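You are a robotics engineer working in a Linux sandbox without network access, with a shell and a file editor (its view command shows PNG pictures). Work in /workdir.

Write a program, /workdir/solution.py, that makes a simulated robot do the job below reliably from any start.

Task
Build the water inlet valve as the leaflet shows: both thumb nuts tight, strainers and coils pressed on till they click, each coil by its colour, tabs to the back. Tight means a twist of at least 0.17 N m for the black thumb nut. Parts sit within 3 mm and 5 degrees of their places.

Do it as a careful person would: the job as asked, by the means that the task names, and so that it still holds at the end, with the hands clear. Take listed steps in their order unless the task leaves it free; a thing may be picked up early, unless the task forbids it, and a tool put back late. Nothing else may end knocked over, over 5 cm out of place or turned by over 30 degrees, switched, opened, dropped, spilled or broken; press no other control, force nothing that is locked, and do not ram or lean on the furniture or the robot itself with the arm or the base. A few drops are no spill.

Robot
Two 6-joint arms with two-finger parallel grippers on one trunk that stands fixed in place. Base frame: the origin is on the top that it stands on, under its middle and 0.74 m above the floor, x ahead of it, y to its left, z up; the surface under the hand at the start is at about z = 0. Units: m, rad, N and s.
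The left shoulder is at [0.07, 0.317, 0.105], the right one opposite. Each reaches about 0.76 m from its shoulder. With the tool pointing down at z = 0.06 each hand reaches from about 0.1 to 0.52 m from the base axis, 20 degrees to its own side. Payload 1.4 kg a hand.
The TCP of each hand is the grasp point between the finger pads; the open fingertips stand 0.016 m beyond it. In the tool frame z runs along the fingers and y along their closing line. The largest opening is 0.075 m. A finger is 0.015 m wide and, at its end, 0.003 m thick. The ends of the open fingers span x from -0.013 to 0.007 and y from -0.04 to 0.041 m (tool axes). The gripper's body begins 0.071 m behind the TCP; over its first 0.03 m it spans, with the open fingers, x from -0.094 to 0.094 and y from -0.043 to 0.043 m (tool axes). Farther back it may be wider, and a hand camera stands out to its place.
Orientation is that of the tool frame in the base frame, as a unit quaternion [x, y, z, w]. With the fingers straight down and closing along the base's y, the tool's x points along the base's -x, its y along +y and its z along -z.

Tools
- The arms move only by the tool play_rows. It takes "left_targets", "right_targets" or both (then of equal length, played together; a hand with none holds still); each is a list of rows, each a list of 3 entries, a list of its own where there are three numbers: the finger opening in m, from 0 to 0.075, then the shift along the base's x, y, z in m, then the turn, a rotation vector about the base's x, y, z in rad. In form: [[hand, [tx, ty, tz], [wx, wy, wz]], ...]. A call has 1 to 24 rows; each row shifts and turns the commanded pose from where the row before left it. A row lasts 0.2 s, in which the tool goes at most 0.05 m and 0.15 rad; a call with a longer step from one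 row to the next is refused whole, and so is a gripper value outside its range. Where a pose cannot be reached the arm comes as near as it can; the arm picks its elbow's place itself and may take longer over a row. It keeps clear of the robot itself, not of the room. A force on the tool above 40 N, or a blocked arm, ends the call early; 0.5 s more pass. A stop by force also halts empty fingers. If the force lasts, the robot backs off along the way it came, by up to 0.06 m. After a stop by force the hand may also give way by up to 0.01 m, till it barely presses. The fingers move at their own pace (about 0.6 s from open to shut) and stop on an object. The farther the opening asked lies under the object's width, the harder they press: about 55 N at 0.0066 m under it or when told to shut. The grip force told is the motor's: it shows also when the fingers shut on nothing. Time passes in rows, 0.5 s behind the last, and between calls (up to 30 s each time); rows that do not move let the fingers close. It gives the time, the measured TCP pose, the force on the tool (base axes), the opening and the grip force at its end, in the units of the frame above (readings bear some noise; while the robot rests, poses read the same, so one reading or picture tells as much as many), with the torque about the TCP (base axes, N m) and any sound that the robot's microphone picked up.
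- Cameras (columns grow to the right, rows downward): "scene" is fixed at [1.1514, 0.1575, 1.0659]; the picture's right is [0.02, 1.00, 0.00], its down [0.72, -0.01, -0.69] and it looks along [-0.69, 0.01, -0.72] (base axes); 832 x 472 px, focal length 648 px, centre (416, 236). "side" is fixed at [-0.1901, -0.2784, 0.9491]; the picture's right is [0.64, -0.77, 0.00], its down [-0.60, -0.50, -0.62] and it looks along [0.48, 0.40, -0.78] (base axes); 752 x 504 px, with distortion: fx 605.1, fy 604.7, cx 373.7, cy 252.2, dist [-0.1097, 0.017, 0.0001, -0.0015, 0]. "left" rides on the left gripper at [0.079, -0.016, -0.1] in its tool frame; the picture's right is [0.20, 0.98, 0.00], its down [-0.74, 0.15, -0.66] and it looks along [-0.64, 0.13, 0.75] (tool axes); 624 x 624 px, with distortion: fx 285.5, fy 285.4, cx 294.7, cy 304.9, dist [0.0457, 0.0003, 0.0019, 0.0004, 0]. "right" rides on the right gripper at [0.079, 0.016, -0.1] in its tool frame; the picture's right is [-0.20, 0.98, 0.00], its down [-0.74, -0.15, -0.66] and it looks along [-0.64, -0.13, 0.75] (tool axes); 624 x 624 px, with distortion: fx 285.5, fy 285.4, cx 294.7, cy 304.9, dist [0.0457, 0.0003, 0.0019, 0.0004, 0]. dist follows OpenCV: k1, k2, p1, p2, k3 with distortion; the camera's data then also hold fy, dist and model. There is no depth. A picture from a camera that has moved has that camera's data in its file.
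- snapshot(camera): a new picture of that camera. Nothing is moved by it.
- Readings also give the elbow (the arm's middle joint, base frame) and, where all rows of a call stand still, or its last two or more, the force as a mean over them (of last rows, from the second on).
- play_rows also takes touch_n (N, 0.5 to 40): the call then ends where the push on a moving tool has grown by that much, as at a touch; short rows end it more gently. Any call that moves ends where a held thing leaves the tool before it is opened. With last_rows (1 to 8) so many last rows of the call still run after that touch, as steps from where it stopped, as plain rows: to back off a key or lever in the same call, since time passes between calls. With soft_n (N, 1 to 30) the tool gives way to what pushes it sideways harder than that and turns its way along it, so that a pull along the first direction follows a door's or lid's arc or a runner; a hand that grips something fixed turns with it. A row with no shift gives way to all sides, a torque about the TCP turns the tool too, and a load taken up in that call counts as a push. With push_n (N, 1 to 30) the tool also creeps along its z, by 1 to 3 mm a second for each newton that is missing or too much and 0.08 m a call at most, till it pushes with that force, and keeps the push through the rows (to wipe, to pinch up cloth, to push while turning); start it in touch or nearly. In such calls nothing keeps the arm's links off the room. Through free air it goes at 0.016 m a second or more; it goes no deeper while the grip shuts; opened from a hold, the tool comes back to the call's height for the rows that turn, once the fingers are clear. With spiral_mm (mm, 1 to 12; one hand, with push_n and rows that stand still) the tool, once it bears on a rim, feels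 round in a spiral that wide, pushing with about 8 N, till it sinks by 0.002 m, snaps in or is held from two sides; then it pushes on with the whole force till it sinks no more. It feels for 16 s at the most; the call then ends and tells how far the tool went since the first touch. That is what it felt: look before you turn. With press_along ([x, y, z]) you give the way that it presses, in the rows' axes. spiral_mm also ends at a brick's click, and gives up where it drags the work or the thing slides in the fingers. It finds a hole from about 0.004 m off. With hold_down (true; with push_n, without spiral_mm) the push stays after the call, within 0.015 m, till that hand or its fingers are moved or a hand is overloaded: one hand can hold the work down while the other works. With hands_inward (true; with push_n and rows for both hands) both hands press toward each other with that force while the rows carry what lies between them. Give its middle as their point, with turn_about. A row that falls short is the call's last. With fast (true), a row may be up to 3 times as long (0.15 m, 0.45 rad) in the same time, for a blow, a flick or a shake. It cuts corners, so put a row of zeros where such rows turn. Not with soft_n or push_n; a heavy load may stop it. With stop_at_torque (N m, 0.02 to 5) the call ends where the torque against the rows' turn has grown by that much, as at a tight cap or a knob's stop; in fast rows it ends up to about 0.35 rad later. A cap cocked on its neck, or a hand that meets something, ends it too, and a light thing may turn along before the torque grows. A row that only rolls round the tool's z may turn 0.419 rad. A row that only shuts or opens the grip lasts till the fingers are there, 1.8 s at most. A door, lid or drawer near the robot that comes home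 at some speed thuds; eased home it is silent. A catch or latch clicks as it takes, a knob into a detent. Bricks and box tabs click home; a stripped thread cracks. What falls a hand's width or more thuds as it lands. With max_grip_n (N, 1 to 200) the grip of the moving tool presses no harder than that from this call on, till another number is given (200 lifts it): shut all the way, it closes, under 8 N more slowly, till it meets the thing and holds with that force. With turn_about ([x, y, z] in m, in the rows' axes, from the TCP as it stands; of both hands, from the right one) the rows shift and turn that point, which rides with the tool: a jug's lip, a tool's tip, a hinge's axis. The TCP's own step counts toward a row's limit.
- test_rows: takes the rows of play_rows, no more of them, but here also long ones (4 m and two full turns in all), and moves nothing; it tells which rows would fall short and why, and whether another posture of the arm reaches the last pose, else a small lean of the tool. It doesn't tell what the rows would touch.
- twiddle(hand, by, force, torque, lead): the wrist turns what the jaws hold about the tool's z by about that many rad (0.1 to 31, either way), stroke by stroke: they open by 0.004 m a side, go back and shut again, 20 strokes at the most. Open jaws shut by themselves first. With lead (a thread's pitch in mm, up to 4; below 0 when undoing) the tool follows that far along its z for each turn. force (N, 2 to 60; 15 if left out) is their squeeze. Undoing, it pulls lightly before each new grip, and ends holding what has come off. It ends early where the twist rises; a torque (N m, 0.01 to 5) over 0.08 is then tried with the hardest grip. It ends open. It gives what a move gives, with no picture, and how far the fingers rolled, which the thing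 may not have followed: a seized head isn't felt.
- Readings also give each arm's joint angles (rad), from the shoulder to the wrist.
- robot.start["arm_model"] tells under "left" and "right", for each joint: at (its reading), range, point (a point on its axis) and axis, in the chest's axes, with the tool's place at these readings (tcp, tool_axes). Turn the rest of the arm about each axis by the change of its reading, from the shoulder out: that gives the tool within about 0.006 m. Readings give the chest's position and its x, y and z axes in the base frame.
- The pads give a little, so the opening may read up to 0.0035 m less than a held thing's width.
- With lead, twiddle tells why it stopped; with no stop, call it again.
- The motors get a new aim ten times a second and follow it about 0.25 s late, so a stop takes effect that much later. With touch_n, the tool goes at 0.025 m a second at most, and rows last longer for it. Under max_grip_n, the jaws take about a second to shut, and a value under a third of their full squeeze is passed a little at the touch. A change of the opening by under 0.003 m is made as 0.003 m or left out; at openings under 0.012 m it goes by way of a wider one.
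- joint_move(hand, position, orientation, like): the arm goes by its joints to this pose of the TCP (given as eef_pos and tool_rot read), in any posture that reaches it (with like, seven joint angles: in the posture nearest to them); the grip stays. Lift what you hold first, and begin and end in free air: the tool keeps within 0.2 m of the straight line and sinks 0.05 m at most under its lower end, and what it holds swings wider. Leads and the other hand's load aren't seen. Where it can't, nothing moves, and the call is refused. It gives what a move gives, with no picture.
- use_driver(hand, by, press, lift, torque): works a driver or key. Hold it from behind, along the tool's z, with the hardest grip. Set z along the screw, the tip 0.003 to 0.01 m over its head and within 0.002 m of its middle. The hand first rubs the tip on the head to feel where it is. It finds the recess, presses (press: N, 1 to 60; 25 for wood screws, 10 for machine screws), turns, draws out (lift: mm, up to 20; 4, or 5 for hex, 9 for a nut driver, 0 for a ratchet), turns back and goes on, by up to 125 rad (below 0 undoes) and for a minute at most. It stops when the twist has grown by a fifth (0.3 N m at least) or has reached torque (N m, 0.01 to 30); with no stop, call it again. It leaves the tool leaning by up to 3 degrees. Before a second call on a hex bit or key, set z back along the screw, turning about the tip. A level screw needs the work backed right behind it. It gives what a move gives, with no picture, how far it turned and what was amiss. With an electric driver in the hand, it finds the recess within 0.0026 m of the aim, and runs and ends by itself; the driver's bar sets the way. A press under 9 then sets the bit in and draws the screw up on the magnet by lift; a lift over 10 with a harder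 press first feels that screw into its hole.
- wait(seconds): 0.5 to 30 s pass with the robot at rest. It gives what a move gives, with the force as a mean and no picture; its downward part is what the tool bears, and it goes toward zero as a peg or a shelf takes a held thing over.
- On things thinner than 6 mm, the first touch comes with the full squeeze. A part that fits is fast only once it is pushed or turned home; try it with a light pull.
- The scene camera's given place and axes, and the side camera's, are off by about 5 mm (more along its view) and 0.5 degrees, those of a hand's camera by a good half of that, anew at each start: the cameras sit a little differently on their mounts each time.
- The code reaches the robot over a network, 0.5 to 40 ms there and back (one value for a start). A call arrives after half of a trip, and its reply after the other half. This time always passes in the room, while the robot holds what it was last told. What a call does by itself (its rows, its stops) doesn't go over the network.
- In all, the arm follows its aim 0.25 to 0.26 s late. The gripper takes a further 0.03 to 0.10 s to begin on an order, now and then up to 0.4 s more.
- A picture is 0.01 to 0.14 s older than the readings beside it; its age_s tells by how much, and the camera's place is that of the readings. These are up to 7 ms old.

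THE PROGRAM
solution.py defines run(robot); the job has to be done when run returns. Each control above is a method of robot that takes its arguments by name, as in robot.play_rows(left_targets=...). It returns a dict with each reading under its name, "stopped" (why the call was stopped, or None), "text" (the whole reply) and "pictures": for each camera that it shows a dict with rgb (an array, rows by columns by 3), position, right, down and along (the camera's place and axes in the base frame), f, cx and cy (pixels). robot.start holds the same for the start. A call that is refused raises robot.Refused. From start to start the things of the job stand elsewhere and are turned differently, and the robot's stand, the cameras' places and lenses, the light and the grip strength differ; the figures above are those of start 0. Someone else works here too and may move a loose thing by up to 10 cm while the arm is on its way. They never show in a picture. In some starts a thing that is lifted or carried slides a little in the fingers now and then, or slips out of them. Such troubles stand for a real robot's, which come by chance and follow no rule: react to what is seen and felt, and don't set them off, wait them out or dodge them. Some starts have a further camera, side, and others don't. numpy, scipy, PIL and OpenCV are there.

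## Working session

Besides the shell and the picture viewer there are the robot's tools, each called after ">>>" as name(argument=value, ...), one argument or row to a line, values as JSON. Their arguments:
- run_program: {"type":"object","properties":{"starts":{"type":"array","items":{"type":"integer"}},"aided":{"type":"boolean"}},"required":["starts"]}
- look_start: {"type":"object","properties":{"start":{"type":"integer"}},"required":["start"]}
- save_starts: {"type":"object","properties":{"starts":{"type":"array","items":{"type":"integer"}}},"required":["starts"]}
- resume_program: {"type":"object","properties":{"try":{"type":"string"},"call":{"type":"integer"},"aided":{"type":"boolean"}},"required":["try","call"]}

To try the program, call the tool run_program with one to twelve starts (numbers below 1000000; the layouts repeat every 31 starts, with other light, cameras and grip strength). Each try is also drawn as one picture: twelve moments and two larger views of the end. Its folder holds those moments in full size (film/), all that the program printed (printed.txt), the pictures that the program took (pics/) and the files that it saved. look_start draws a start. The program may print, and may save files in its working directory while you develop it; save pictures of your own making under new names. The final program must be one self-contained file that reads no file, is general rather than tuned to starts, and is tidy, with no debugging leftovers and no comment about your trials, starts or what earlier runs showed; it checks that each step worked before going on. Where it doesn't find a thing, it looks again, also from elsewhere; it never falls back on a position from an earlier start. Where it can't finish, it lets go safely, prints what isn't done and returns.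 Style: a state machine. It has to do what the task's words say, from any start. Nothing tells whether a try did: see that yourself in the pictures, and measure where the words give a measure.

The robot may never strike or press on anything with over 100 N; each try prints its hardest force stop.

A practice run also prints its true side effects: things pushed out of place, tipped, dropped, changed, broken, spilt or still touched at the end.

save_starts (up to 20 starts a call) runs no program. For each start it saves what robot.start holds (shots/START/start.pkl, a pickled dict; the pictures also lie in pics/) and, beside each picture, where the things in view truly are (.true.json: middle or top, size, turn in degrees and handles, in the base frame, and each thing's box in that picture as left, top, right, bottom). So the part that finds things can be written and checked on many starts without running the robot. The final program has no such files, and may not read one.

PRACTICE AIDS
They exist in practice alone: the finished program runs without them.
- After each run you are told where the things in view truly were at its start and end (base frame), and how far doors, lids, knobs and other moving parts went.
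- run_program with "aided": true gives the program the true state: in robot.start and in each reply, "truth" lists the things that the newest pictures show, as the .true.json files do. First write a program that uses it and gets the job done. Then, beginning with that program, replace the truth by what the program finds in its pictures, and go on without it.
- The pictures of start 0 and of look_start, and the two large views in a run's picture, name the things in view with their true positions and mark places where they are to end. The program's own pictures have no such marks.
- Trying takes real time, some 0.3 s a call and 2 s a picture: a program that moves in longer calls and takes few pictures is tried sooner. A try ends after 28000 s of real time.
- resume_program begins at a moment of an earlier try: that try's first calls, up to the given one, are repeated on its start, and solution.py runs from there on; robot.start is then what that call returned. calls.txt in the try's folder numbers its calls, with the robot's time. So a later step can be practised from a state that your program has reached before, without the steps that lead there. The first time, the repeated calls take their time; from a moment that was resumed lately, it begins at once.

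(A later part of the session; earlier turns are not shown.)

View /workdir/v/scenes0.png

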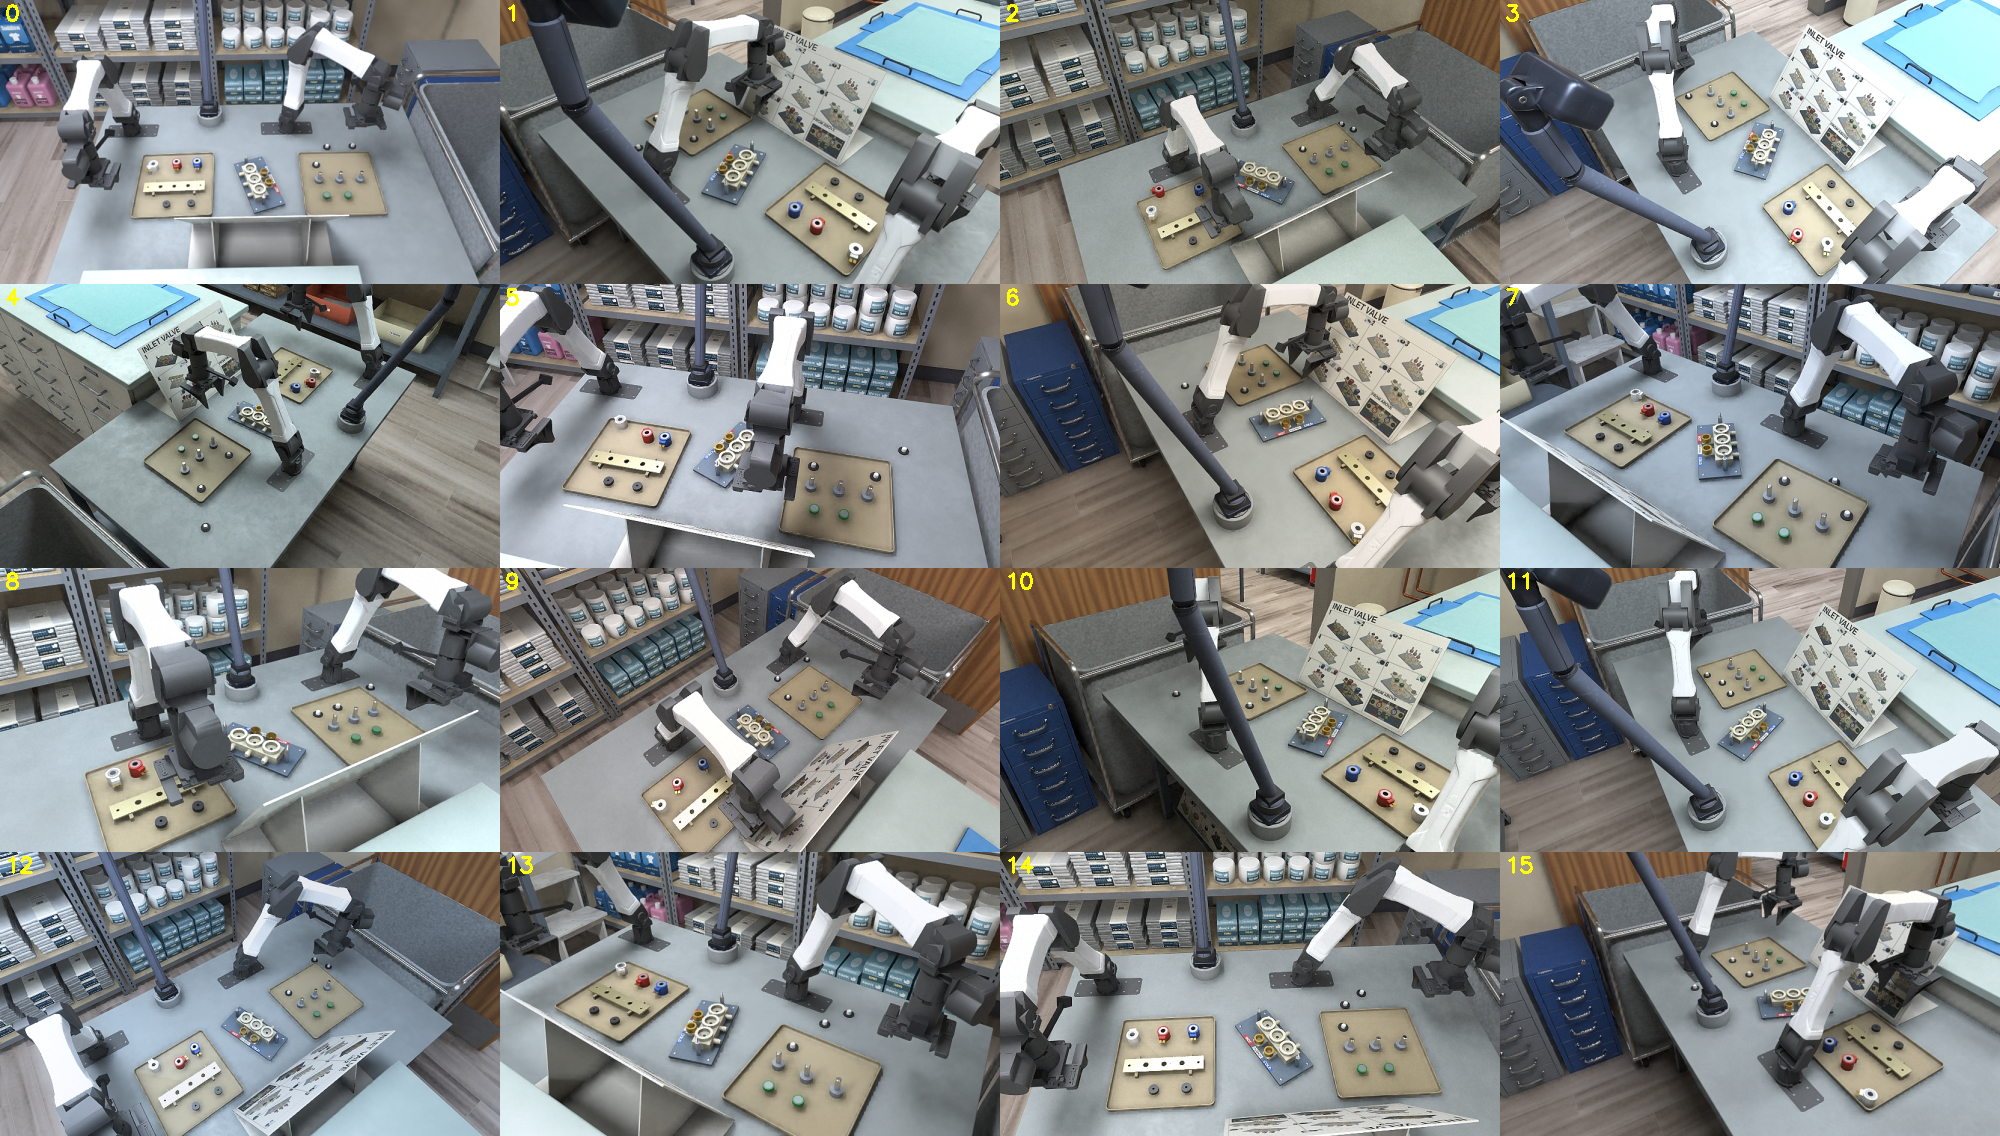

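View /workdir/v/side0.png

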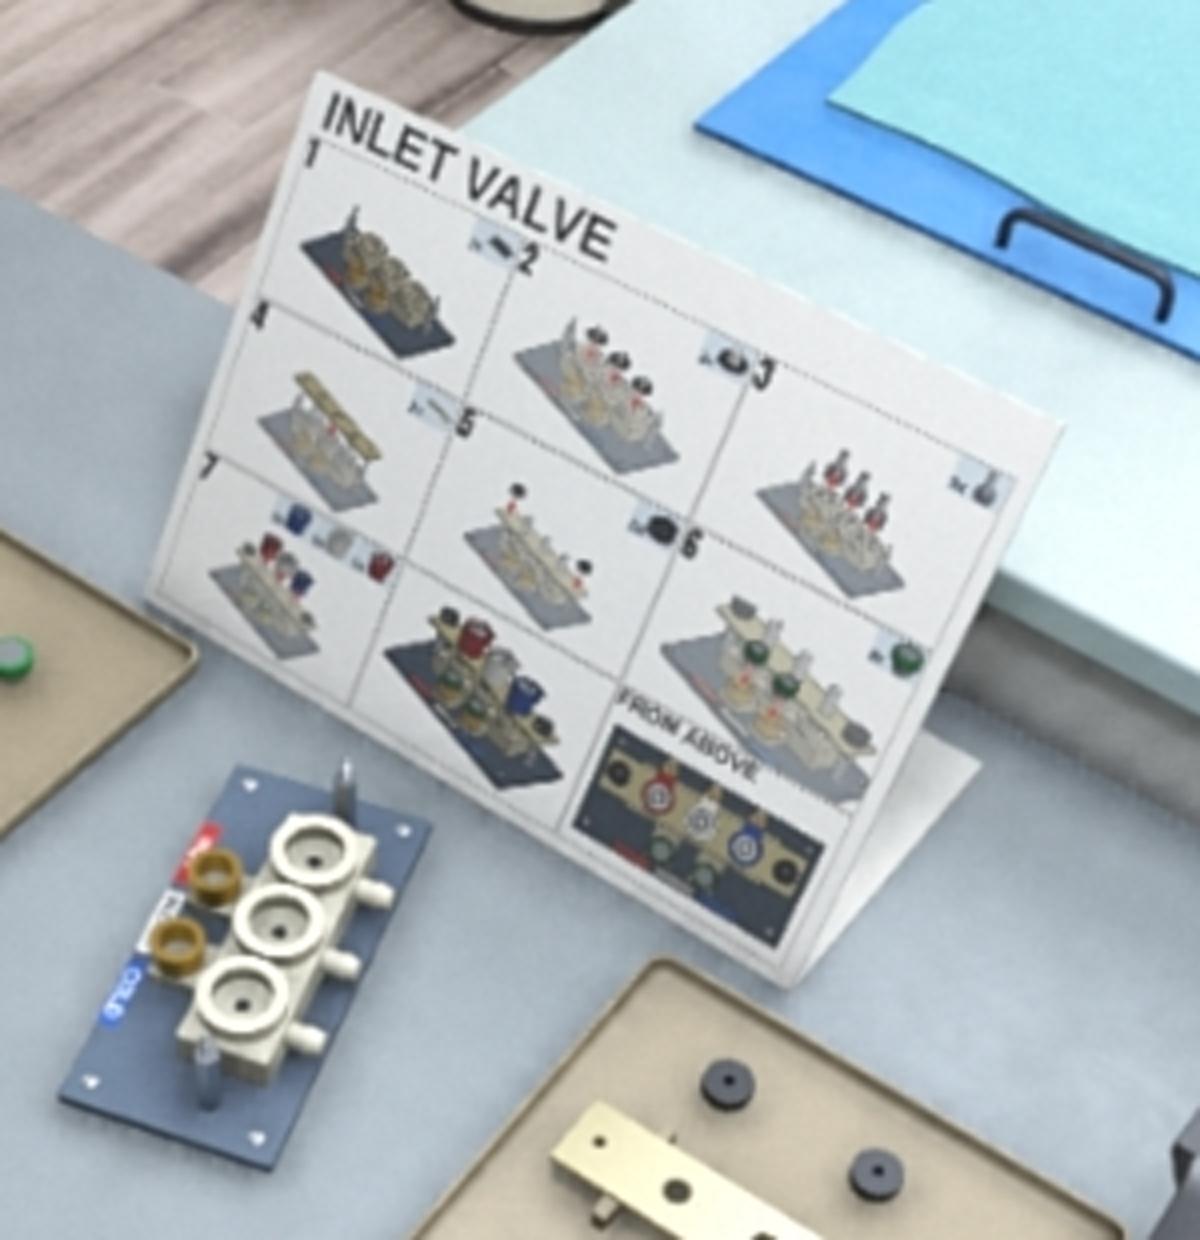

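View /workdir/v/scene0.png

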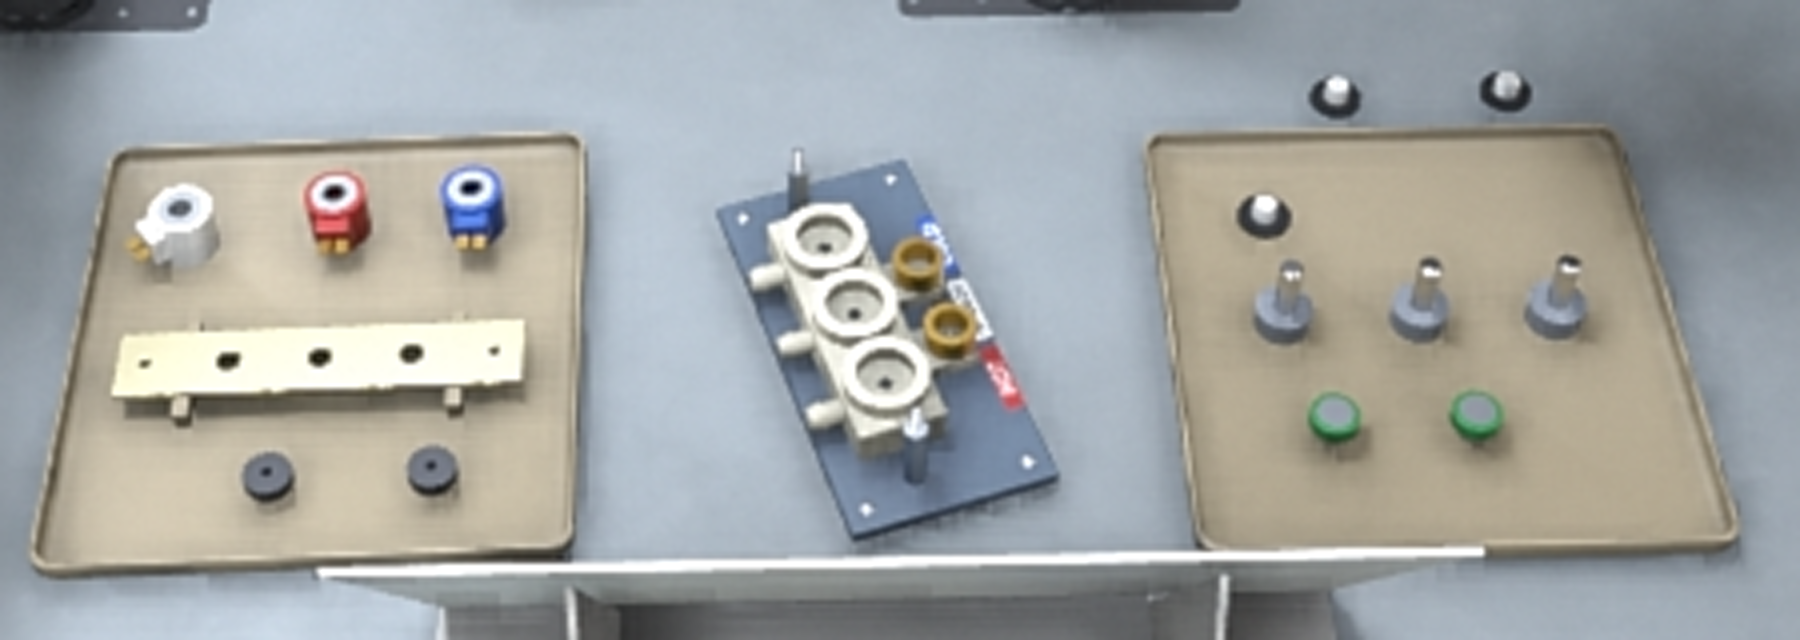

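View /workdir/v/scenes1.png

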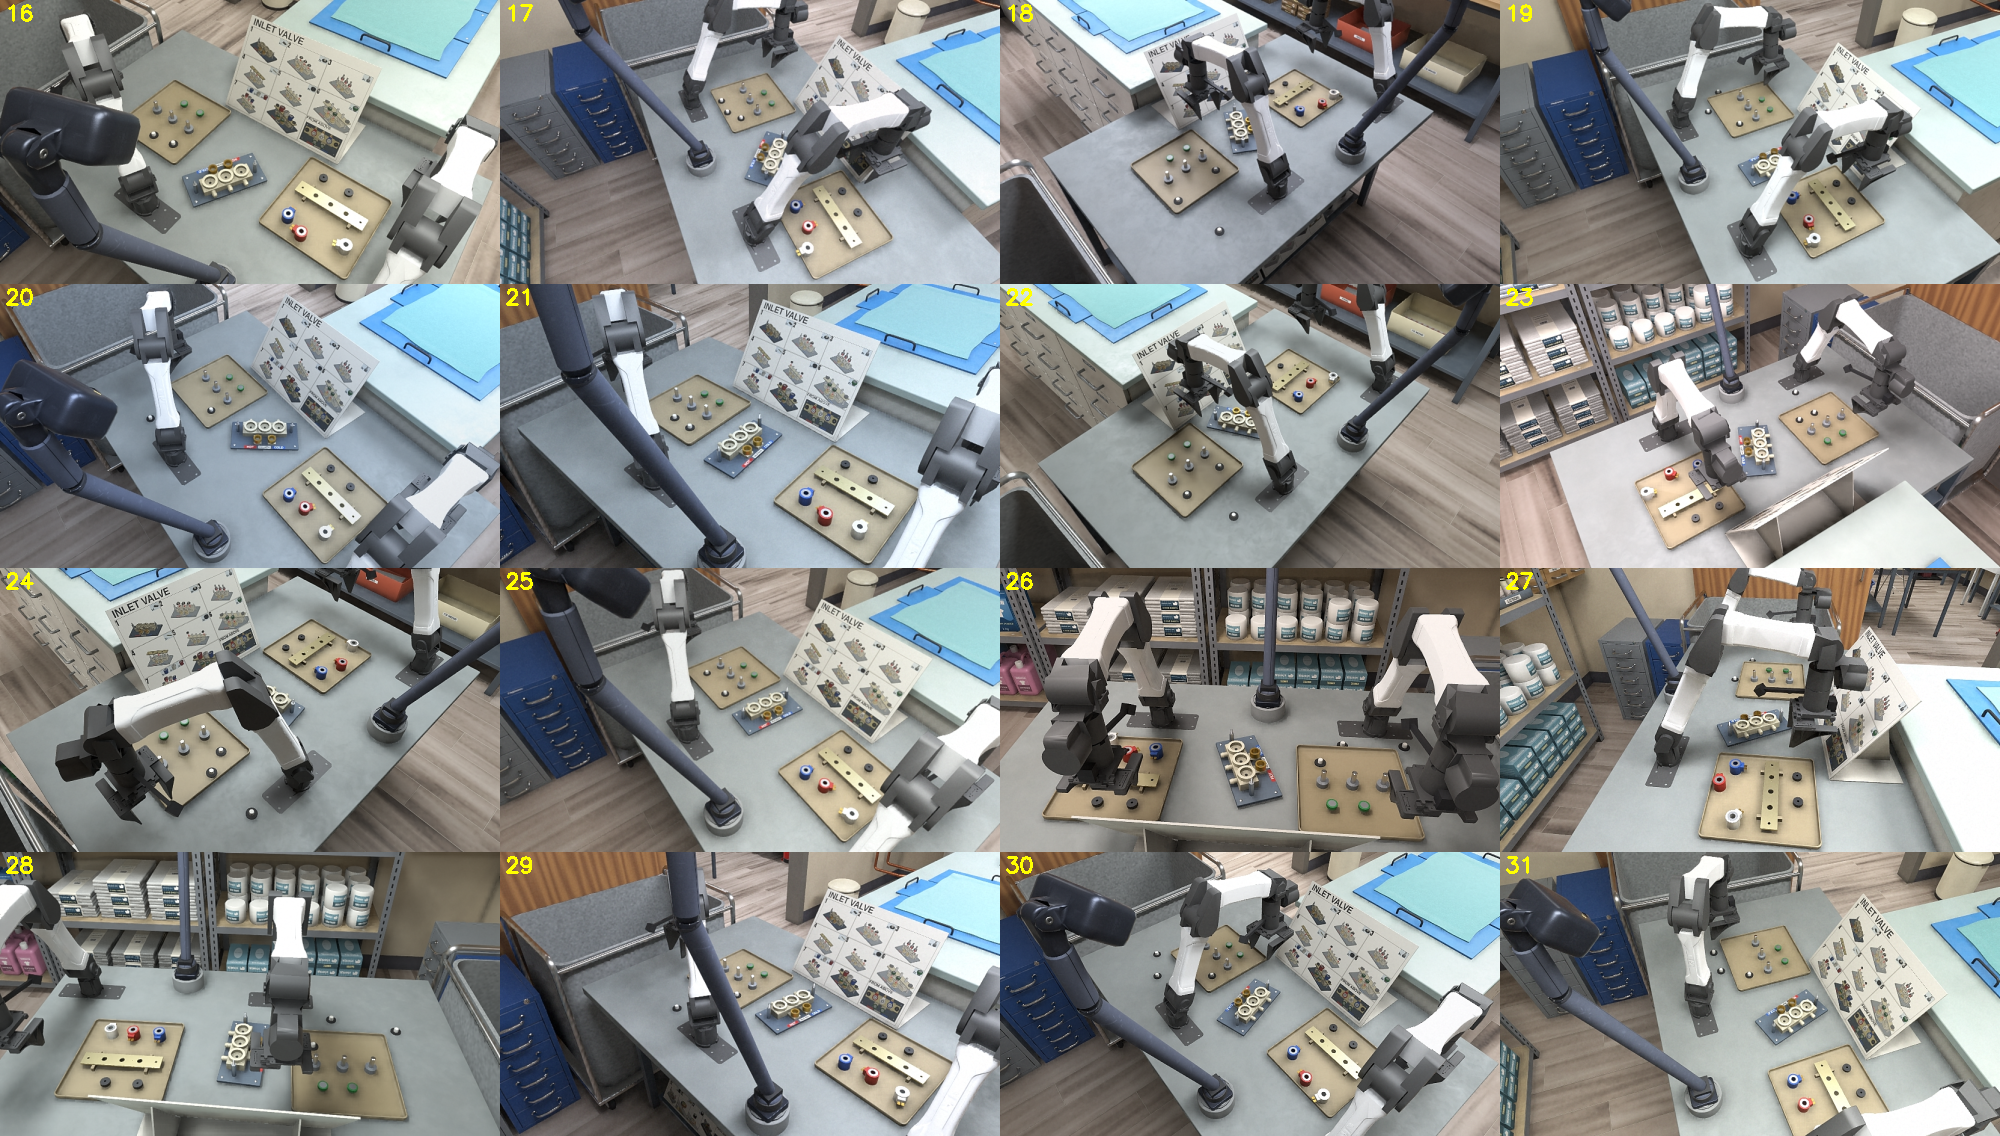

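```bash
cd /workdir; cat > truth.py <<'E'
import json,glob,pickle,numpy as np
def things(i):
    out=[]
    for f in sorted(glob.glob(f'/workdir/shots/{i}/pics/*.true.json')):
        for a in json.load(open(f))['things']:
            if not any(b['name']==a['name'] and np.linalg.norm(np.subtract(a['centre'],b['centre']))<.002 for b in out): out.append(a)
    return out
E
python3 -c "
from truth import *
names=set()
for i in range(31):
    T=things(i); s=pickle.load(open(f'shots/{i}/start.pkl','rb'))
    print(i,list(s['pictures']),s['left_eef_pos'],s['right_eef_pos'],s['chest position'])
    for n in ['diaphragm','red coil','white coil','blue coil','valve leaflet','seal tray','coil tray']:
        print('   ',n,[(a['centre'],a['yaw'],a['tilt']) for a in T if a['name']==n],end='')
    print()
    for a in T: names.add((a['name'],tuple(a['size'])))
print(names)
" | cut -c1-600 | head -150
```

```text
0 ['scene', 'right', 'left', 'side'] [0.1584, 0.5382, 0.1252] [0.3954, -0.2948, 0.1284] [0.0003, -0.0001, 0.105]
    diaphragm [([0.167, 0.442, 0.007], 27.0, 0), ([0.164, 0.538, 0.007], -103.0, 0), ([0.256, 0.39, 0.011], -90.0, 0)]    red coil [([0.254, -0.103, 0.019], -89.0, 0)]    white coil [([0.262, -0.185, 0.019], -142.0, 0)]    blue coil [([0.253, -0.031, 0.019], -89.0, 0)]    valve leaflet []    seal tray [([0.334, 0.46, 0.007], -90.0, 0)]    coil tray []
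1 ['scene', 'right', 'left', 'side'] [0.3979, 0.2936, 0.1174] [0.3974, -0.2942, 0.1246] [-0.0001, 0.0001, 0.1053]
    diaphragm [([0.108, 0.482, 0.007], -140.0, 0), ([0.233, 0.564, 0.011], 136.0, 0), ([0.256, 0.39, 0.011], -90.0, 0)]    red coil [([0.26, -0.1, 0.019], -90.0, 0)]    white coil [([0.259, -0.209, 0.019], 111.0, 0)]    blue coil [([0.26, -0.028, 0.019], -90.0, 0)]    valve leaflet [([0.587, 0.201, 0.133], -91.0, 0)]    seal tray []    coil tray []
2 ['scene', 'right', 'left', 'side'] [0.3968, 0.2937, 0.1174] [0.3979, -0.2941, 0.125] [-0.0002, -0.0, 0.1051]
    diaphragm [([0.161, 0.357, 0.007], -80.0, 0), ([0.208, 0.379, 0.007], 167.0, 0), ([0.206, 0.14, 0.011], -90.0, 0)]    red coil [([0.149, -0.4, 0.02], 150.0, 1)]    white coil [([0.222, -0.447, 0.019], -108.0, 0)]    blue coil [([0.21, -0.278, 0.019], -90.0, 0)]    valve leaflet []    seal tray []    coil tray [([0.284, -0.35, 0.008], -90.0, 0)]
3 ['scene', 'right', 'left', 'side'] [0.1874, 0.6275, 0.1045] [0.3974, -0.2942, 0.1251] [-0.0, 0.0002, 0.1049]
    diaphragm [([0.249, 0.568, 0.011], -16.0, 0), ([0.105, 0.505, 0.007], 49.0, 0), ([0.256, 0.39, 0.011], -90.0, 0)]    red coil [([0.218, -0.11, 0.02], 106.0, 3)]    white coil [([0.269, -0.178, 0.019], 135.0, 0)]    blue coil [([0.259, -0.028, 0.019], -90.0, 0)]    valve leaflet []    seal tray [([0.334, 0.46, 0.007], -90.0, 0)]    coil tray []
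4 ['scene', 'right', 'left', 'side'] [0.3973, 0.2941, 0.1176] [0.3975, -0.2944, 0.1249] [0.0001, 0.0, 0.1051]
    diaphragm [([0.137, 0.639, 0.007], 152.0, 0), ([0.238, 0.548, 0.011], -157.0, 0), ([0.256, 0.39, 0.011], -90.0, 0)]    red coil [([0.228, -0.091, 0.019], -60.0, 0)]    white coil [([0.247, -0.151, 0.019], 116.0, 0)]    blue coil [([0.26, -0.028, 0.019], -90.0, 0)]    valve leaflet []    seal tray [([0.334, 0.46, 0.007], -90.0, 0)]    coil tray []
5 ['scene', 'right', 'left', 'side'] [0.3972, 0.2933, 0.1169] [0.3973, -0.2942, 0.1244] [0.0002, -0.0001, 0.1051]
    diaphragm [([0.145, 0.628, 0.007], 139.0, 0), ([0.257, 0.551, 0.011], 29.0, 0), ([0.256, 0.39, 0.011], -90.0, 0)]    red coil [([0.251, -0.084, 0.019], 123.0, 0)]    white coil [([0.217, -0.183, 0.02], 147.0, 3)]    blue coil [([0.259, -0.028, 0.019], -90.0, 0)]    valve leaflet []    seal tray [([0.334, 0.46, 0.007], -90.0, 0)]    coil tray []
6 ['scene', 'right', 'left', 'side'] [0.3966, 0.2935, 0.1148] [0.399, -0.2943, 0.1242] [-0.0, -0.0001, 0.1049]
    diaphragm [([0.092, 0.518, 0.007], -26.0, 0), ([0.108, 0.436, 0.007], 134.0, 0), ([0.256, 0.39, 0.011], -90.0, 0)]    red coil [([0.233, -0.113, 0.019], -20.0, 0)]    white coil [([0.221, -0.206, 0.019], 139.0, 3)]    blue coil [([0.26, -0.028, 0.019], -90.0, 0)]    valve leaflet []    seal tray [([0.334, 0.46, 0.007], -90.0, 0)]    coil tray []
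7 ['scene', 'right', 'left', 'side'] [0.1881, 0.6295, 0.1115] [0.3988, -0.2941, 0.1243] [0.0, -0.0, 0.105]
    diaphragm [([0.182, 0.491, 0.007], 10.0, 0), ([0.264, 0.561, 0.011], 10.0, 0), ([0.256, 0.39, 0.011], -90.0, 0)]    red coil [([0.26, -0.1, 0.019], -90.0, 0)]    white coil [([0.223, -0.192, 0.019], 26.0, 0)]    blue coil [([0.26, -0.028, 0.019], -90.0, 0)]    valve leaflet []    seal tray []    coil tray [([0.334, -0.1, 0.008], -90.0, 0)]
8 ['scene', 'right', 'left', 'side'] [0.3969, 0.2937, 0.1201] [0.3961, -0.2941, 0.1255] [0.0001, 0.0001, 0.105]
    diaphragm [([0.163, 0.375, 0.007], 108.0, 0), ([0.206, 0.21, 0.011], -90.0, 0), ([0.206, 0.14, 0.011], -90.0, 0)]    red coil [([0.2, -0.368, 0.019], -61.0, 0)]    white coil [([0.206, -0.421, 0.019], -88.0, 0)]    blue coil [([0.201, -0.277, 0.019], -88.0, 0)]    valve leaflet []    seal tray []    coil tray [([0.278, -0.346, 0.008], -88.0, 0)]
9 ['scene', 'right', 'left', 'side'] [0.3964, 0.2938, 0.1086] [0.3966, -0.2945, 0.1231] [-0.0, 0.0001, 0.105]
    diaphragm [([0.121, 0.362, 0.007], 71.0, 0), ([0.109, 0.186, 0.007], -159.0, 0), ([0.206, 0.14, 0.011], -90.0, 0)]    red coil [([0.208, -0.378, 0.019], -126.0, 0)]    white coil [([0.226, -0.453, 0.019], 125.0, 0)]    blue coil [([0.21, -0.278, 0.019], -90.0, 0)]    valve leaflet []    seal tray []    coil tray [([0.284, -0.35, 0.008], -90.0, 0)]
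10 ['scene', 'right', 'left', 'side'] [0.1871, 0.627, 0.1043] [0.3973, -0.2947, 0.125] [0.0001, 0.0001, 0.1051]
    diaphragm [([0.236, 0.45, 0.011], 163.0, 0), ([0.109, 0.61, 0.007], 53.0, 0), ([0.256, 0.39, 0.011], -90.0, 0)]    red coil [([0.249, -0.132, 0.019], 169.0, 0)]    white coil [([0.274, -0.206, 0.019], -38.0, 0)]    blue coil [([0.26, -0.028, 0.019], -90.0, 0)]    valve leaflet []    seal tray [([0.334, 0.46, 0.007], -90.0, 0)]    coil tray []
11 ['scene', 'right', 'left', 'side'] [0.1887, 0.6301, 0.1109] [0.3972, -0.2944, 0.1245] [0.0, 0.0002, 0.1049]
    diaphragm [([0.223, 0.528, 0.011], -143.0, 0), ([0.256, 0.46, 0.011], -90.0, 0), ([0.256, 0.39, 0.011], -90.0, 0)]    red coil [([0.26, -0.1, 0.019], -90.0, 0)]    white coil [([0.26, -0.172, 0.019], -90.0, 0)]    blue coil [([0.26, -0.028, 0.019], -90.0, 0)]    valve leaflet []    seal tray []    coil tray [([0.334, -0.1, 0.008], -90.0, 0)]
12 ['scene', 'right', 'left', 'side'] [0.1857, 0.624, 0.0902] [0.3969, -0.2933, 0.1244] [-0.0001, -0.0001, 0.1051]
    diaphragm [([0.245, 0.62, 0.007], -95.0, 0), ([0.184, 0.598, 0.007], 75.0, 0), ([0.256, 0.39, 0.011], -90.0, 0)]    red coil [([0.272, -0.092, 0.019], 6.0, 0)]    white coil [([0.232, -0.166, 0.019], 96.0, 0)]    blue coil [([0.26, -0.028, 0.019], -90.0, 0)]    valve leaflet []    seal tray [([0.334, 0.46, 0.007], -90.0, 0)]    coil tray []
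13 ['scene', 'right', 'left', 'side'] [0.188, 0.63, 0.111] [0.3974, -0.2947, 0.1248] [-0.0001, -0.0001, 0.1051]
    diaphragm [([0.063, 0.458, 0.007], 43.0, 0), ([0.134, 0.42, 0.007], -171.0, 0), ([0.256, 0.39, 0.011], -90.0, 0)]    red coil [([0.26, -0.1, 0.019], -90.0, 0)]    white coil [([0.251, -0.197, 0.019], -38.0, 0)]    blue coil [([0.26, -0.028, 0.019], -90.0, 0)]    valve leaflet []    seal tray []    coil tray [([0.334, -0.1, 0.008], -90.0, 0)]
14 ['scene', 'right', 'left', 'side'] [0.1882, 0.6293, 0.1099] [0.3984, -0.2944, 0.1243] [-0.0, 0.0001, 0.1049]
    diaphragm [([0.13, 0.475, 0.007], 50.0, 0), ([0.173, 0.415, 0.007], 167.0, 0), ([0.256, 0.39, 0.011], -90.0, 0)]    red coil [([0.262, -0.109, 0.019], -94.0, 0)]    white coil [([0.264, -0.19, 0.019], 97.0, 0)]    blue coil [([0.26, -0.028, 0.019], -90.0, 0)]    valve leaflet []    seal tray []    coil tray [([0.334, -0.1, 0.008], -90.0, 0)]
15 ['scene', 'right', 'left', 'side'] [0.3973, 0.2932, 0.117] [0.3975, -0.2944, 0.1245] [0.0001, 0.0, 0.1049]
    diaphragm [([0.201, 0.254, 0.011], -110.0, 0), ([0.013, 0.169, 0.007], -59.0, 0), ([0.206, 0.14, 0.011], -90.0, 0)]    red coil [([0.21, -0.35, 0.019], -90.0, 0)]    white coil [([0.169, -0.453, 0.02], 35.0, 3)]    blue coil [([0.21, -0.278, 0.019], -90.0, 0)]    valve leaflet []    seal tray []    coil tray [([0.284, -0.35, 0.008], -90.0, 0)]
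16 ['scene', 'right', 'left', 'side'] [0.1887, 0.6304, 0.111] [0.3969, -0.2944, 0.1246] [-0.0001, 0.0, 0.1051]
    diaphragm [([0.245, 0.463, 0.011], 133.0, 0), ([0.182, 0.509, 0.007], -35.0, 0), ([0.256, 0.39, 0.011], -90.0, 0)]    red coil [([0.234, -0.079, 0.019], -3.0, 0)]    white coil [([0.269, -0.185, 0.019], 17.0, 0)]    blue coil [([0.26, -0.028, 0.019], -90.0, 0)]    valve leaflet []    seal tray []    coil tray [([0.334, -0.1, 0.008], -90.0, 0)]
17 ['scene', 'right', 'left', 'side'] [0.3969, 0.2938, 0.119] [0.3976, -0.2938, 0.1241] [-0.0001, 0.0001, 0.1049]
    diaphragm [([0.172, 0.261, 0.011], -2.0, 0), ([0.17, 0.191, 0.011], 107.0, 0), ([0.206, 0.14, 0.011], -90.0, 0)]    red coil [([0.21, -0.35, 0.019], -90.0, 0)]    white coil [([0.167, -0.404, 0.02], 87.0, 3)]    blue coil [([0.21, -0.278, 0.019], -90.0, 0)]    valve leaflet []    seal tray []    coil tray [([0.284, -0.35, 0.008], -90.0, 0)]
18 ['scene', 'right', 'left', 'side'] [0.3976, 0.294, 0.1186] [0.3977, -0.2938, 0.1251] [-0.0, 0.0001, 0.105]
    diaphragm [([0.07, 0.529, 0.007], -36.0, 0), ([0.239, 0.555, 0.011], -70.0, 0), ([0.256, 0.39, 0.011], -90.0, 0)]    red coil [([0.225, -0.122, 0.019], 75.0, 0)]    white coil [([0.233, -0.203, 0.019], 158.0, 0)]    blue coil [([0.26, -0.028, 0.019], -90.0, 0)]    valve leaflet []    seal tray [([0.334, 0.46, 0.007], -90.0, 0)]    coil tray []
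19 ['scene', 'right', 'left', 'side'] [0.397, 0.2938, 0.1166] [0.3972, -0.2941, 0.1242] [-0.0, 0.0001, 0.1051]
    diaphragm [([0.177, 0.315, 0.007], 85.0, 0), ([0.262, 0.414, 0.007], 104.0, 0), ([0.256, 0.19, 0.011], -90.0, 0)]    red coil [([0.248, -0.311, 0.019], 167.0, 0)]    white coil [([0.225, -0.369, 0.019], 80.0, 0)]    blue coil [([0.253, -0.21, 0.019], -89.0, 0)]    valve leaflet []    seal tray [([0.334, 0.26, 0.007], -90.0, 0)]    coil tray []
20 ['scene', 'right', 'left', 'side'] [0.1856, 0.6242, 0.0899] [0.3983, -0.2944, 0.1246] [-0.0001, -0.0001, 0.1051]
    diaphragm [([0.071, 0.491, 0.007], 72.0, 0), ([0.149, 0.454, 0.007], -28.0, 0), ([0.256, 0.39, 0.011], -90.0, 0)]    red coil [([0.264, -0.082, 0.019], -117.0, 0)]    white coil [([0.258, -0.167, 0.019], -89.0, 0)]    blue coil [([0.256, -0.023, 0.019], -89.0, 0)]    valve leaflet []    seal tray [([0.334, 0.46, 0.007], -90.0, 0)]    coil tray []
21 ['scene', 'right', 'left', 'side'] [0.1888, 0.6294, 0.1024] [0.3971, -0.2951, 0.1238] [0.0001, -0.0, 0.1048]
    diaphragm [([0.111, 0.463, 0.007], -74.0, 0), ([0.256, 0.46, 0.011], -90.0, 0), ([0.256, 0.39, 0.011], -90.0, 0)]    red coil [([0.239, -0.093, 0.019], -24.0, 0)]    white coil [([0.26, -0.172, 0.019], -90.0, 0)]    blue coil [([0.26, -0.028, 0.019], -90.0, 0)]    valve leaflet []    seal tray []    coil tray [([0.334, -0.1, 0.008], -90.0, 0)]
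22 ['scene', 'right', 'left', 'side'] [0.3977, 0.2945, 0.1168] [0.3975, -0.2941, 0.1246] [0.0001, -0.0, 0.1051]
    diaphragm [([0.1, 0.484, 0.007], -49.0, 0), ([0.256, 0.531, 0.011], -20.0, 0), ([0.256, 0.39, 0.011], -90.0, 0)]    red coil [([0.267, -0.119, 0.019], 164.0, 0)]    white coil [([0.22, -0.197, 0.019], 21.0, 0)]    blue coil [([0.26, -0.028, 0.019], -90.0, 0)]    valve leaflet [([0.58, 0.18, 0.133], -90.0, 0)]    seal tray []    coil tray []
23 ['scene', 'right', 'left', 'side'] [0.3975, 0.294, 0.1178] [0.3974, -0.2947, 0.1254] [0.0001, 0.0, 0.1051]
    diaphragm [([0.124, 0.221, 0.007], -11.0, 0), ([0.256, 0.21, 0.011], -90.0, 0), ([0.256, 0.14, 0.011], -90.0, 0)]    red coil [([0.239, -0.368, 0.019], -48.0, 0)]    white coil [([0.269, -0.458, 0.019], -15.0, 0)]    blue coil [([0.26, -0.278, 0.019], -90.0, 0)]    valve leaflet []    seal tray []    coil tray [([0.334, -0.35, 0.008], -90.0, 0)]
24 ['scene', 'right', 'left', 'side'] [0.1882, 0.6291, 0.112] [0.3972, -0.2938, 0.1246] [-0.0, -0.0, 0.105]
    diaphragm [([0.075, 0.449, 0.007], -133.0, 0), ([0.224, 0.449, 0.011], 54.0, 0), ([0.256, 0.39, 0.011], -90.0, 0)]    red coil [([0.239, -0.105, 0.019], -97.0, 0)]    white coil [([0.27, -0.207, 0.019], -94.0, 0)]    blue coil [([0.26, -0.028, 0.019], -90.0, 0)]    valve leaflet []    seal tray []    coil tray [([0.334, -0.1, 0.008], -90.0, 0)]
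25 ['scene', 'right', 'left', 'side'] [0.1883, 0.6299, 0.112] [0.3977, -0.2944, 0.1249] [0.0003, 0.0, 0.1053]
    diaphragm [([0.128, 0.411, 0.007], 5.0, 0), ([0.262, 0.526, 0.011], 175.0, 0), ([0.256, 0.39, 0.011], -90.0, 0)]    red coil [([0.272, -0.092, 0.019], -141.0, 0)]    white coil [([0.261, -0.19, 0.019], 24.0, 0)]    blue coil [([0.26, -0.028, 0.019], -90.0, 0)]    valve leaflet []    seal tray []    coil tray [([0.334, -0.1, 0.008], -90.0, 0)]
26 ['scene', 'right', 'left', 'side'] [0.3977, 0.2942, 0.1179] [0.3974, -0.2938, 0.1254] [-0.0, -0.0001, 0.1051]
    diaphragm [([0.129, 0.366, 0.007], -78.0, 0), ([0.134, 0.204, 0.007], -117.0, 0), ([0.206, 0.14, 0.011], -90.0, 0)]    red coil [([0.22, -0.344, 0.019], 40.0, 0)]    white coil [([0.173, -0.407, 0.019], 90.0, 0)]    blue coil [([0.21, -0.278, 0.019], -90.0, 0)]    valve leaflet []    seal tray []    coil tray [([0.284, -0.35, 0.008], -90.0, 0)]
27 ['scene', 'right', 'left', 'side'] [0.3967, 0.2938, 0.1171] [0.3969, -0.2936, 0.1245] [-0.0, -0.0, 0.1048]
    diaphragm [([0.241, 0.324, 0.007], 21.0, 0), ([0.185, 0.153, 0.007], -131.0, 0), ([0.404, 0.082, 0.011], 0.0, 0)]    red coil [([0.222, -0.384, 0.019], 9.0, 0)]    white coil [([0.274, -0.484, 0.019], -34.0, 0)]    blue coil [([0.26, -0.328, 0.019], -90.0, 0)]    valve leaflet []    seal tray []    coil tray [([0.334, -0.4, 0.008], -90.0, 0)]
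28 ['scene', 'right', 'left', 'side'] [0.3967, 0.2936, 0.1169] [0.3979, -0.2948, 0.1245] [-0.0, 0.0001, 0.1052]
    diaphragm [([0.141, 0.449, 0.007], 119.0, 0), ([0.176, 0.627, 0.007], -169.0, 0), ([0.256, 0.39, 0.011], -90.0, 0)]    red coil [([0.26, -0.1, 0.019], -90.0, 0)]    white coil [([0.251, -0.163, 0.019], 95.0, 0)]    blue coil [([0.26, -0.028, 0.019], -90.0, 0)]    valve leaflet [([0.592, 0.205, 0.133], -91.0, 0)]    seal tray []    coil tray []
29 ['scene', 'right', 'left', 'side'] [0.1885, 0.6289, 0.1064] [0.3984, -0.2948, 0.1239] [-0.0001, 0.0001, 0.1049]
    diaphragm [([0.254, 0.468, 0.011], -46.0, 0), ([0.08, 0.472, 0.007], -30.0, 0), ([0.256, 0.39, 0.011], -90.0, 0)]    red coil [([0.267, -0.1, 0.019], -10.0, 0)]    white coil [([0.262, -0.185, 0.019], 116.0, 0)]    blue coil [([0.26, -0.028, 0.019], -90.0, 0)]    valve leaflet []    seal tray [([0.334, 0.46, 0.007], -90.0, 0)]    coil tray []
30 ['scene', 'right', 'left', 'side'] [0.3972, 0.294, 0.1164] [0.3976, -0.2943, 0.1246] [0.0, 0.0, 0.105]
    diaphragm [([0.16, 0.619, 0.007], 64.0, 0), ([0.105, 0.517, 0.007], -49.0, 0), ([0.256, 0.39, 0.011], -90.0, 0)]    red coil [([0.227, -0.109, 0.019], -6.0, 0)]    white coil [([0.224, -0.176, 0.019], 71.0, 0)]    blue coil [([0.26, -0.028, 0.019], -90.0, 0)]    valve leaflet []    seal tray [([0.334, 0.46, 0.007], -90.0, 0)]    coil tray []
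{('red coil', (0.032, 0.039, 0.029)), ('clamp plate', (0.204, 0.038, 0.004)), ('white coil', (0.032, 0.039, 0.029)), ('seal tray', (0.26, 0.27, 0.014)), ('black thumb nut', (0.025, 0.025, 0.013)), ('strainer', (0.025, 0.025, 0.018)), ('guide tube', (0.029, 0.029, 0.046)), ('diaphragm', (0.029, 0.029, 0.014)), ('blue coil', (0.032, 0.039, 0.029)), ('valve leaflet', (0.42, 0.193, 0.265)), ('valve body', (0.22, 0.108, 0.065)), ('coil tray', (0.26, 0.27, 0.016))}
```

```bash
cd /workdir; python3 -c "
from truth import *
import cv2
col={'valve body':(200,0,0),'diaphragm':(0,0,0),'guide tube':(128,128,128),'clamp plate':(0,180,180),'black thumb nut':(60,0,60),'strainer':(0,160,0),'red coil':(0,0,255),'white coil':(255,0,255),'blue coil':(255,100,0),'seal tray':(100,150,200),'coil tray':(100,150,200),'valve leaflet':(90,90,90)}
ims=[]
S=290
def P(x,y): return (int((0.72-y)*S),int((0.72-x)*S))
for i in range(32):
    im=np.full((230,400,3),255,np.uint8)
    T=things(i)+things(i+31) if i<9 else things(i)
    for a in T:
        c=a['centre'];s=a['size'];y=np.radians(a['yaw'])
        R=np.array([[np.cos(y),-np.sin(y)],[np.sin(y),np.cos(y)]])
        pts=[P(*(np.array(c[:2])+R@np.array([u*s[0]/2,v*s[1]/2]))) for u,v in((1,1),(1,-1),(-1,-1),(-1,1))]
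        cv2.polylines(im,[np.array(pts)],True,col[a['name']],1,cv2.LINE_AA)
        if a['name']=='valve body': cv2.line(im,P(*c[:2]),P(*(np.array(c[:2])+R@[0,.08])),(0,0,255),1)
    for y in(.3,-.3):
        cv2.circle(im,P(.06,y),10,(0,0,0),-1); cv2.circle(im,P(.06,y),int(.5*S),(200,200,200),1)
    cv2.putText(im,str(i),(5,20),0,.7,(0,0,0),2); im[0]=0; im[:,0]=0
    ims.append(im)
ims+= [ims[0]*0]*3
cv2.imwrite('v/lay.png',np.vstack([np.hstack(ims[r*5:r*5+5]) for r in range(7)]))
for i in range(31):
    T=things(i)
    print(i,[(a['name'][:7],a['centre'][:2]) for a in T if a['name'] in ('guide tube','strainer','black thumb nut')])
"
```

```text
0 [('guide t', [0.326, 0.53]), ('guide t', [0.326, 0.46]), ('guide t', [0.326, 0.39]), ('black t', [0.414, -0.039]), ('straine', [0.396, 0.475]), ('black t', [0.416, -0.119]), ('straine', [0.396, 0.405])]
1 [('guide t', [0.326, 0.53]), ('guide t', [0.326, 0.46]), ('guide t', [0.326, 0.39]), ('black t', [0.421, -0.04]), ('straine', [0.396, 0.475]), ('black t', [0.421, -0.12]), ('straine', [0.396, 0.405])]
2 [('guide t', [0.276, 0.28]), ('guide t', [0.276, 0.21]), ('guide t', [0.276, 0.14]), ('black t', [0.371, -0.29]), ('straine', [0.346, 0.225]), ('black t', [0.371, -0.37]), ('straine', [0.346, 0.155])]
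3 [('guide t', [0.326, 0.53]), ('guide t', [0.326, 0.46]), ('guide t', [0.326, 0.39]), ('black t', [0.421, -0.04]), ('straine', [0.396, 0.475]), ('black t', [0.421, -0.12]), ('straine', [0.396, 0.405])]
4 [('guide t', [0.326, 0.53]), ('guide t', [0.326, 0.46]), ('guide t', [0.326, 0.39]), ('black t', [0.421, -0.04]), ('straine', [0.396, 0.475]), ('black t', [0.421, -0.12]), ('straine', [0.396, 0.405])]
5 [('guide t', [0.326, 0.53]), ('guide t', [0.326, 0.46]), ('guide t', [0.326, 0.39]), ('black t', [0.421, -0.04]), ('straine', [0.396, 0.475]), ('black t', [0.421, -0.12]), ('straine', [0.396, 0.405])]
6 [('guide t', [0.326, 0.53]), ('guide t', [0.326, 0.46]), ('guide t', [0.326, 0.39]), ('black t', [0.421, -0.04]), ('straine', [0.396, 0.475]), ('black t', [0.421, -0.12]), ('straine', [0.396, 0.405])]
7 [('guide t', [0.326, 0.53]), ('guide t', [0.326, 0.46]), ('guide t', [0.326, 0.39]), ('black t', [0.421, -0.04]), ('straine', [0.396, 0.475]), ('black t', [0.421, -0.12]), ('straine', [0.396, 0.405])]
8 [('guide t', [0.276, 0.28]), ('guide t', [0.276, 0.21]), ('guide t', [0.276, 0.14]), ('black t', [0.363, -0.283]), ('straine', [0.346, 0.225]), ('black t', [0.366, -0.363]), ('straine', [0.346, 0.155])]
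9 [('guide t', [0.276, 0.28]), ('guide t', [0.276, 0.21]), ('guide t', [0.276, 0.14]), ('black t', [0.371, -0.29]), ('straine', [0.346, 0.225]), ('black t', [0.371, -0.37]), ('straine', [0.346, 0.155])]
10 [('guide t', [0.326, 0.53]), ('guide t', [0.326, 0.46]), ('guide t', [0.326, 0.39]), ('black t', [0.421, -0.04]), ('straine', [0.396, 0.475]), ('black t', [0.421, -0.12]), ('straine', [0.396, 0.405])]
11 [('guide t', [0.326, 0.53]), ('guide t', [0.326, 0.46]), ('guide t', [0.326, 0.39]), ('black t', [0.421, -0.04]), ('straine', [0.396, 0.475]), ('black t', [0.421, -0.12]), ('straine', [0.396, 0.405])]
12 [('guide t', [0.326, 0.53]), ('guide t', [0.326, 0.46]), ('guide t', [0.326, 0.39]), ('black t', [0.421, -0.04]), ('straine', [0.396, 0.475]), ('black t', [0.421, -0.12]), ('straine', [0.396, 0.405])]
13 [('guide t', [0.326, 0.53]), ('guide t', [0.326, 0.46]), ('guide t', [0.326, 0.39]), ('black t', [0.421, -0.04]), ('straine', [0.396, 0.475]), ('black t', [0.421, -0.12]), ('straine', [0.396, 0.405])]
14 [('guide t', [0.326, 0.53]), ('guide t', [0.326, 0.46]), ('guide t', [0.326, 0.39]), ('black t', [0.421, -0.04]), ('straine', [0.396, 0.475]), ('black t', [0.421, -0.12]), ('straine', [0.396, 0.405])]
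15 [('guide t', [0.276, 0.28]), ('guide t', [0.276, 0.21]), ('guide t', [0.276, 0.14]), ('black t', [0.371, -0.29]), ('straine', [0.346, 0.225]), ('black t', [0.371, -0.37]), ('straine', [0.346, 0.155])]
16 [('guide t', [0.326, 0.53]), ('guide t', [0.326, 0.46]), ('guide t', [0.326, 0.39]), ('black t', [0.421, -0.04]), ('straine', [0.396, 0.475]), ('black t', [0.421, -0.12]), ('straine', [0.396, 0.405])]
17 [('guide t', [0.276, 0.28]), ('guide t', [0.276, 0.21]), ('guide t', [0.276, 0.14]), ('black t', [0.371, -0.29]), ('straine', [0.346, 0.225]), ('black t', [0.371, -0.37]), ('straine', [0.346, 0.155])]
18 [('guide t', [0.326, 0.53]), ('guide t', [0.326, 0.46]), ('guide t', [0.326, 0.39]), ('black t', [0.421, -0.04]), ('straine', [0.396, 0.475]), ('black t', [0.421, -0.12]), ('straine', [0.396, 0.405])]
19 [('guide t', [0.326, 0.33]), ('guide t', [0.326, 0.26]), ('guide t', [0.326, 0.19]), ('black t', [0.414, -0.22]), ('straine', [0.396, 0.275]), ('black t', [0.415, -0.3]), ('straine', [0.396, 0.205])]
20 [('guide t', [0.326, 0.53]), ('guide t', [0.326, 0.46]), ('guide t', [0.326, 0.39]), ('black t', [0.417, -0.033]), ('straine', [0.396, 0.475]), ('black t', [0.418, -0.113]), ('straine', [0.396, 0.405])]
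21 [('guide t', [0.326, 0.53]), ('guide t', [0.326, 0.46]), ('guide t', [0.326, 0.39]), ('black t', [0.421, -0.04]), ('straine', [0.396, 0.475]), ('black t', [0.421, -0.12]), ('straine', [0.396, 0.405])]
22 [('guide t', [0.326, 0.53]), ('guide t', [0.326, 0.46]), ('guide t', [0.326, 0.39]), ('black t', [0.421, -0.04]), ('straine', [0.396, 0.475]), ('black t', [0.421, -0.12]), ('straine', [0.396, 0.405])]
23 [('guide t', [0.326, 0.28]), ('guide t', [0.326, 0.21]), ('guide t', [0.326, 0.14]), ('black t', [0.421, -0.29]), ('straine', [0.396, 0.225]), ('black t', [0.421, -0.37]), ('straine', [0.396, 0.155])]
24 [('guide t', [0.326, 0.53]), ('guide t', [0.326, 0.46]), ('guide t', [0.326, 0.39]), ('black t', [0.421, -0.04]), ('straine', [0.396, 0.475]), ('black t', [0.421, -0.12]), ('straine', [0.396, 0.405])]
25 [('guide t', [0.326, 0.53]), ('guide t', [0.326, 0.46]), ('guide t', [0.326, 0.39]), ('black t', [0.421, -0.04]), ('straine', [0.396, 0.475]), ('black t', [0.421, -0.12]), ('straine', [0.396, 0.405])]
26 [('guide t', [0.276, 0.28]), ('guide t', [0.276, 0.21]), ('guide t', [0.276, 0.14]), ('black t', [0.371, -0.29]), ('straine', [0.346, 0.225]), ('black t', [0.371, -0.37]), ('straine', [0.346, 0.155])]
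27 [('guide t', [0.264, 0.152]), ('guide t', [0.334, 0.152]), ('guide t', [0.404, 0.152]), ('black t', [0.421, -0.34]), ('straine', [0.319, 0.222]), ('black t', [0.421, -0.42]), ('straine', [0.389, 0.222])]
28 [('guide t', [0.326, 0.53]), ('guide t', [0.326, 0.46]), ('guide t', [0.326, 0.39]), ('black t', [0.421, -0.04]), ('straine', [0.396, 0.475]), ('black t', [0.421, -0.12]), ('straine', [0.396, 0.405])]
29 [('guide t', [0.326, 0.53]), ('guide t', [0.326, 0.46]), ('guide t', [0.326, 0.39]), ('black t', [0.421, -0.04]), ('straine', [0.396, 0.475]), ('black t', [0.421, -0.12]), ('straine', [0.396, 0.405])]
30 [('guide t', [0.326, 0.53]), ('guide t', [0.326, 0.46]), ('guide t', [0.326, 0.39]), ('black t', [0.421, -0.04]), ('straine', [0.396, 0.475]), ('black t', [0.421, -0.12]), ('straine', [0.396, 0.405])]
```

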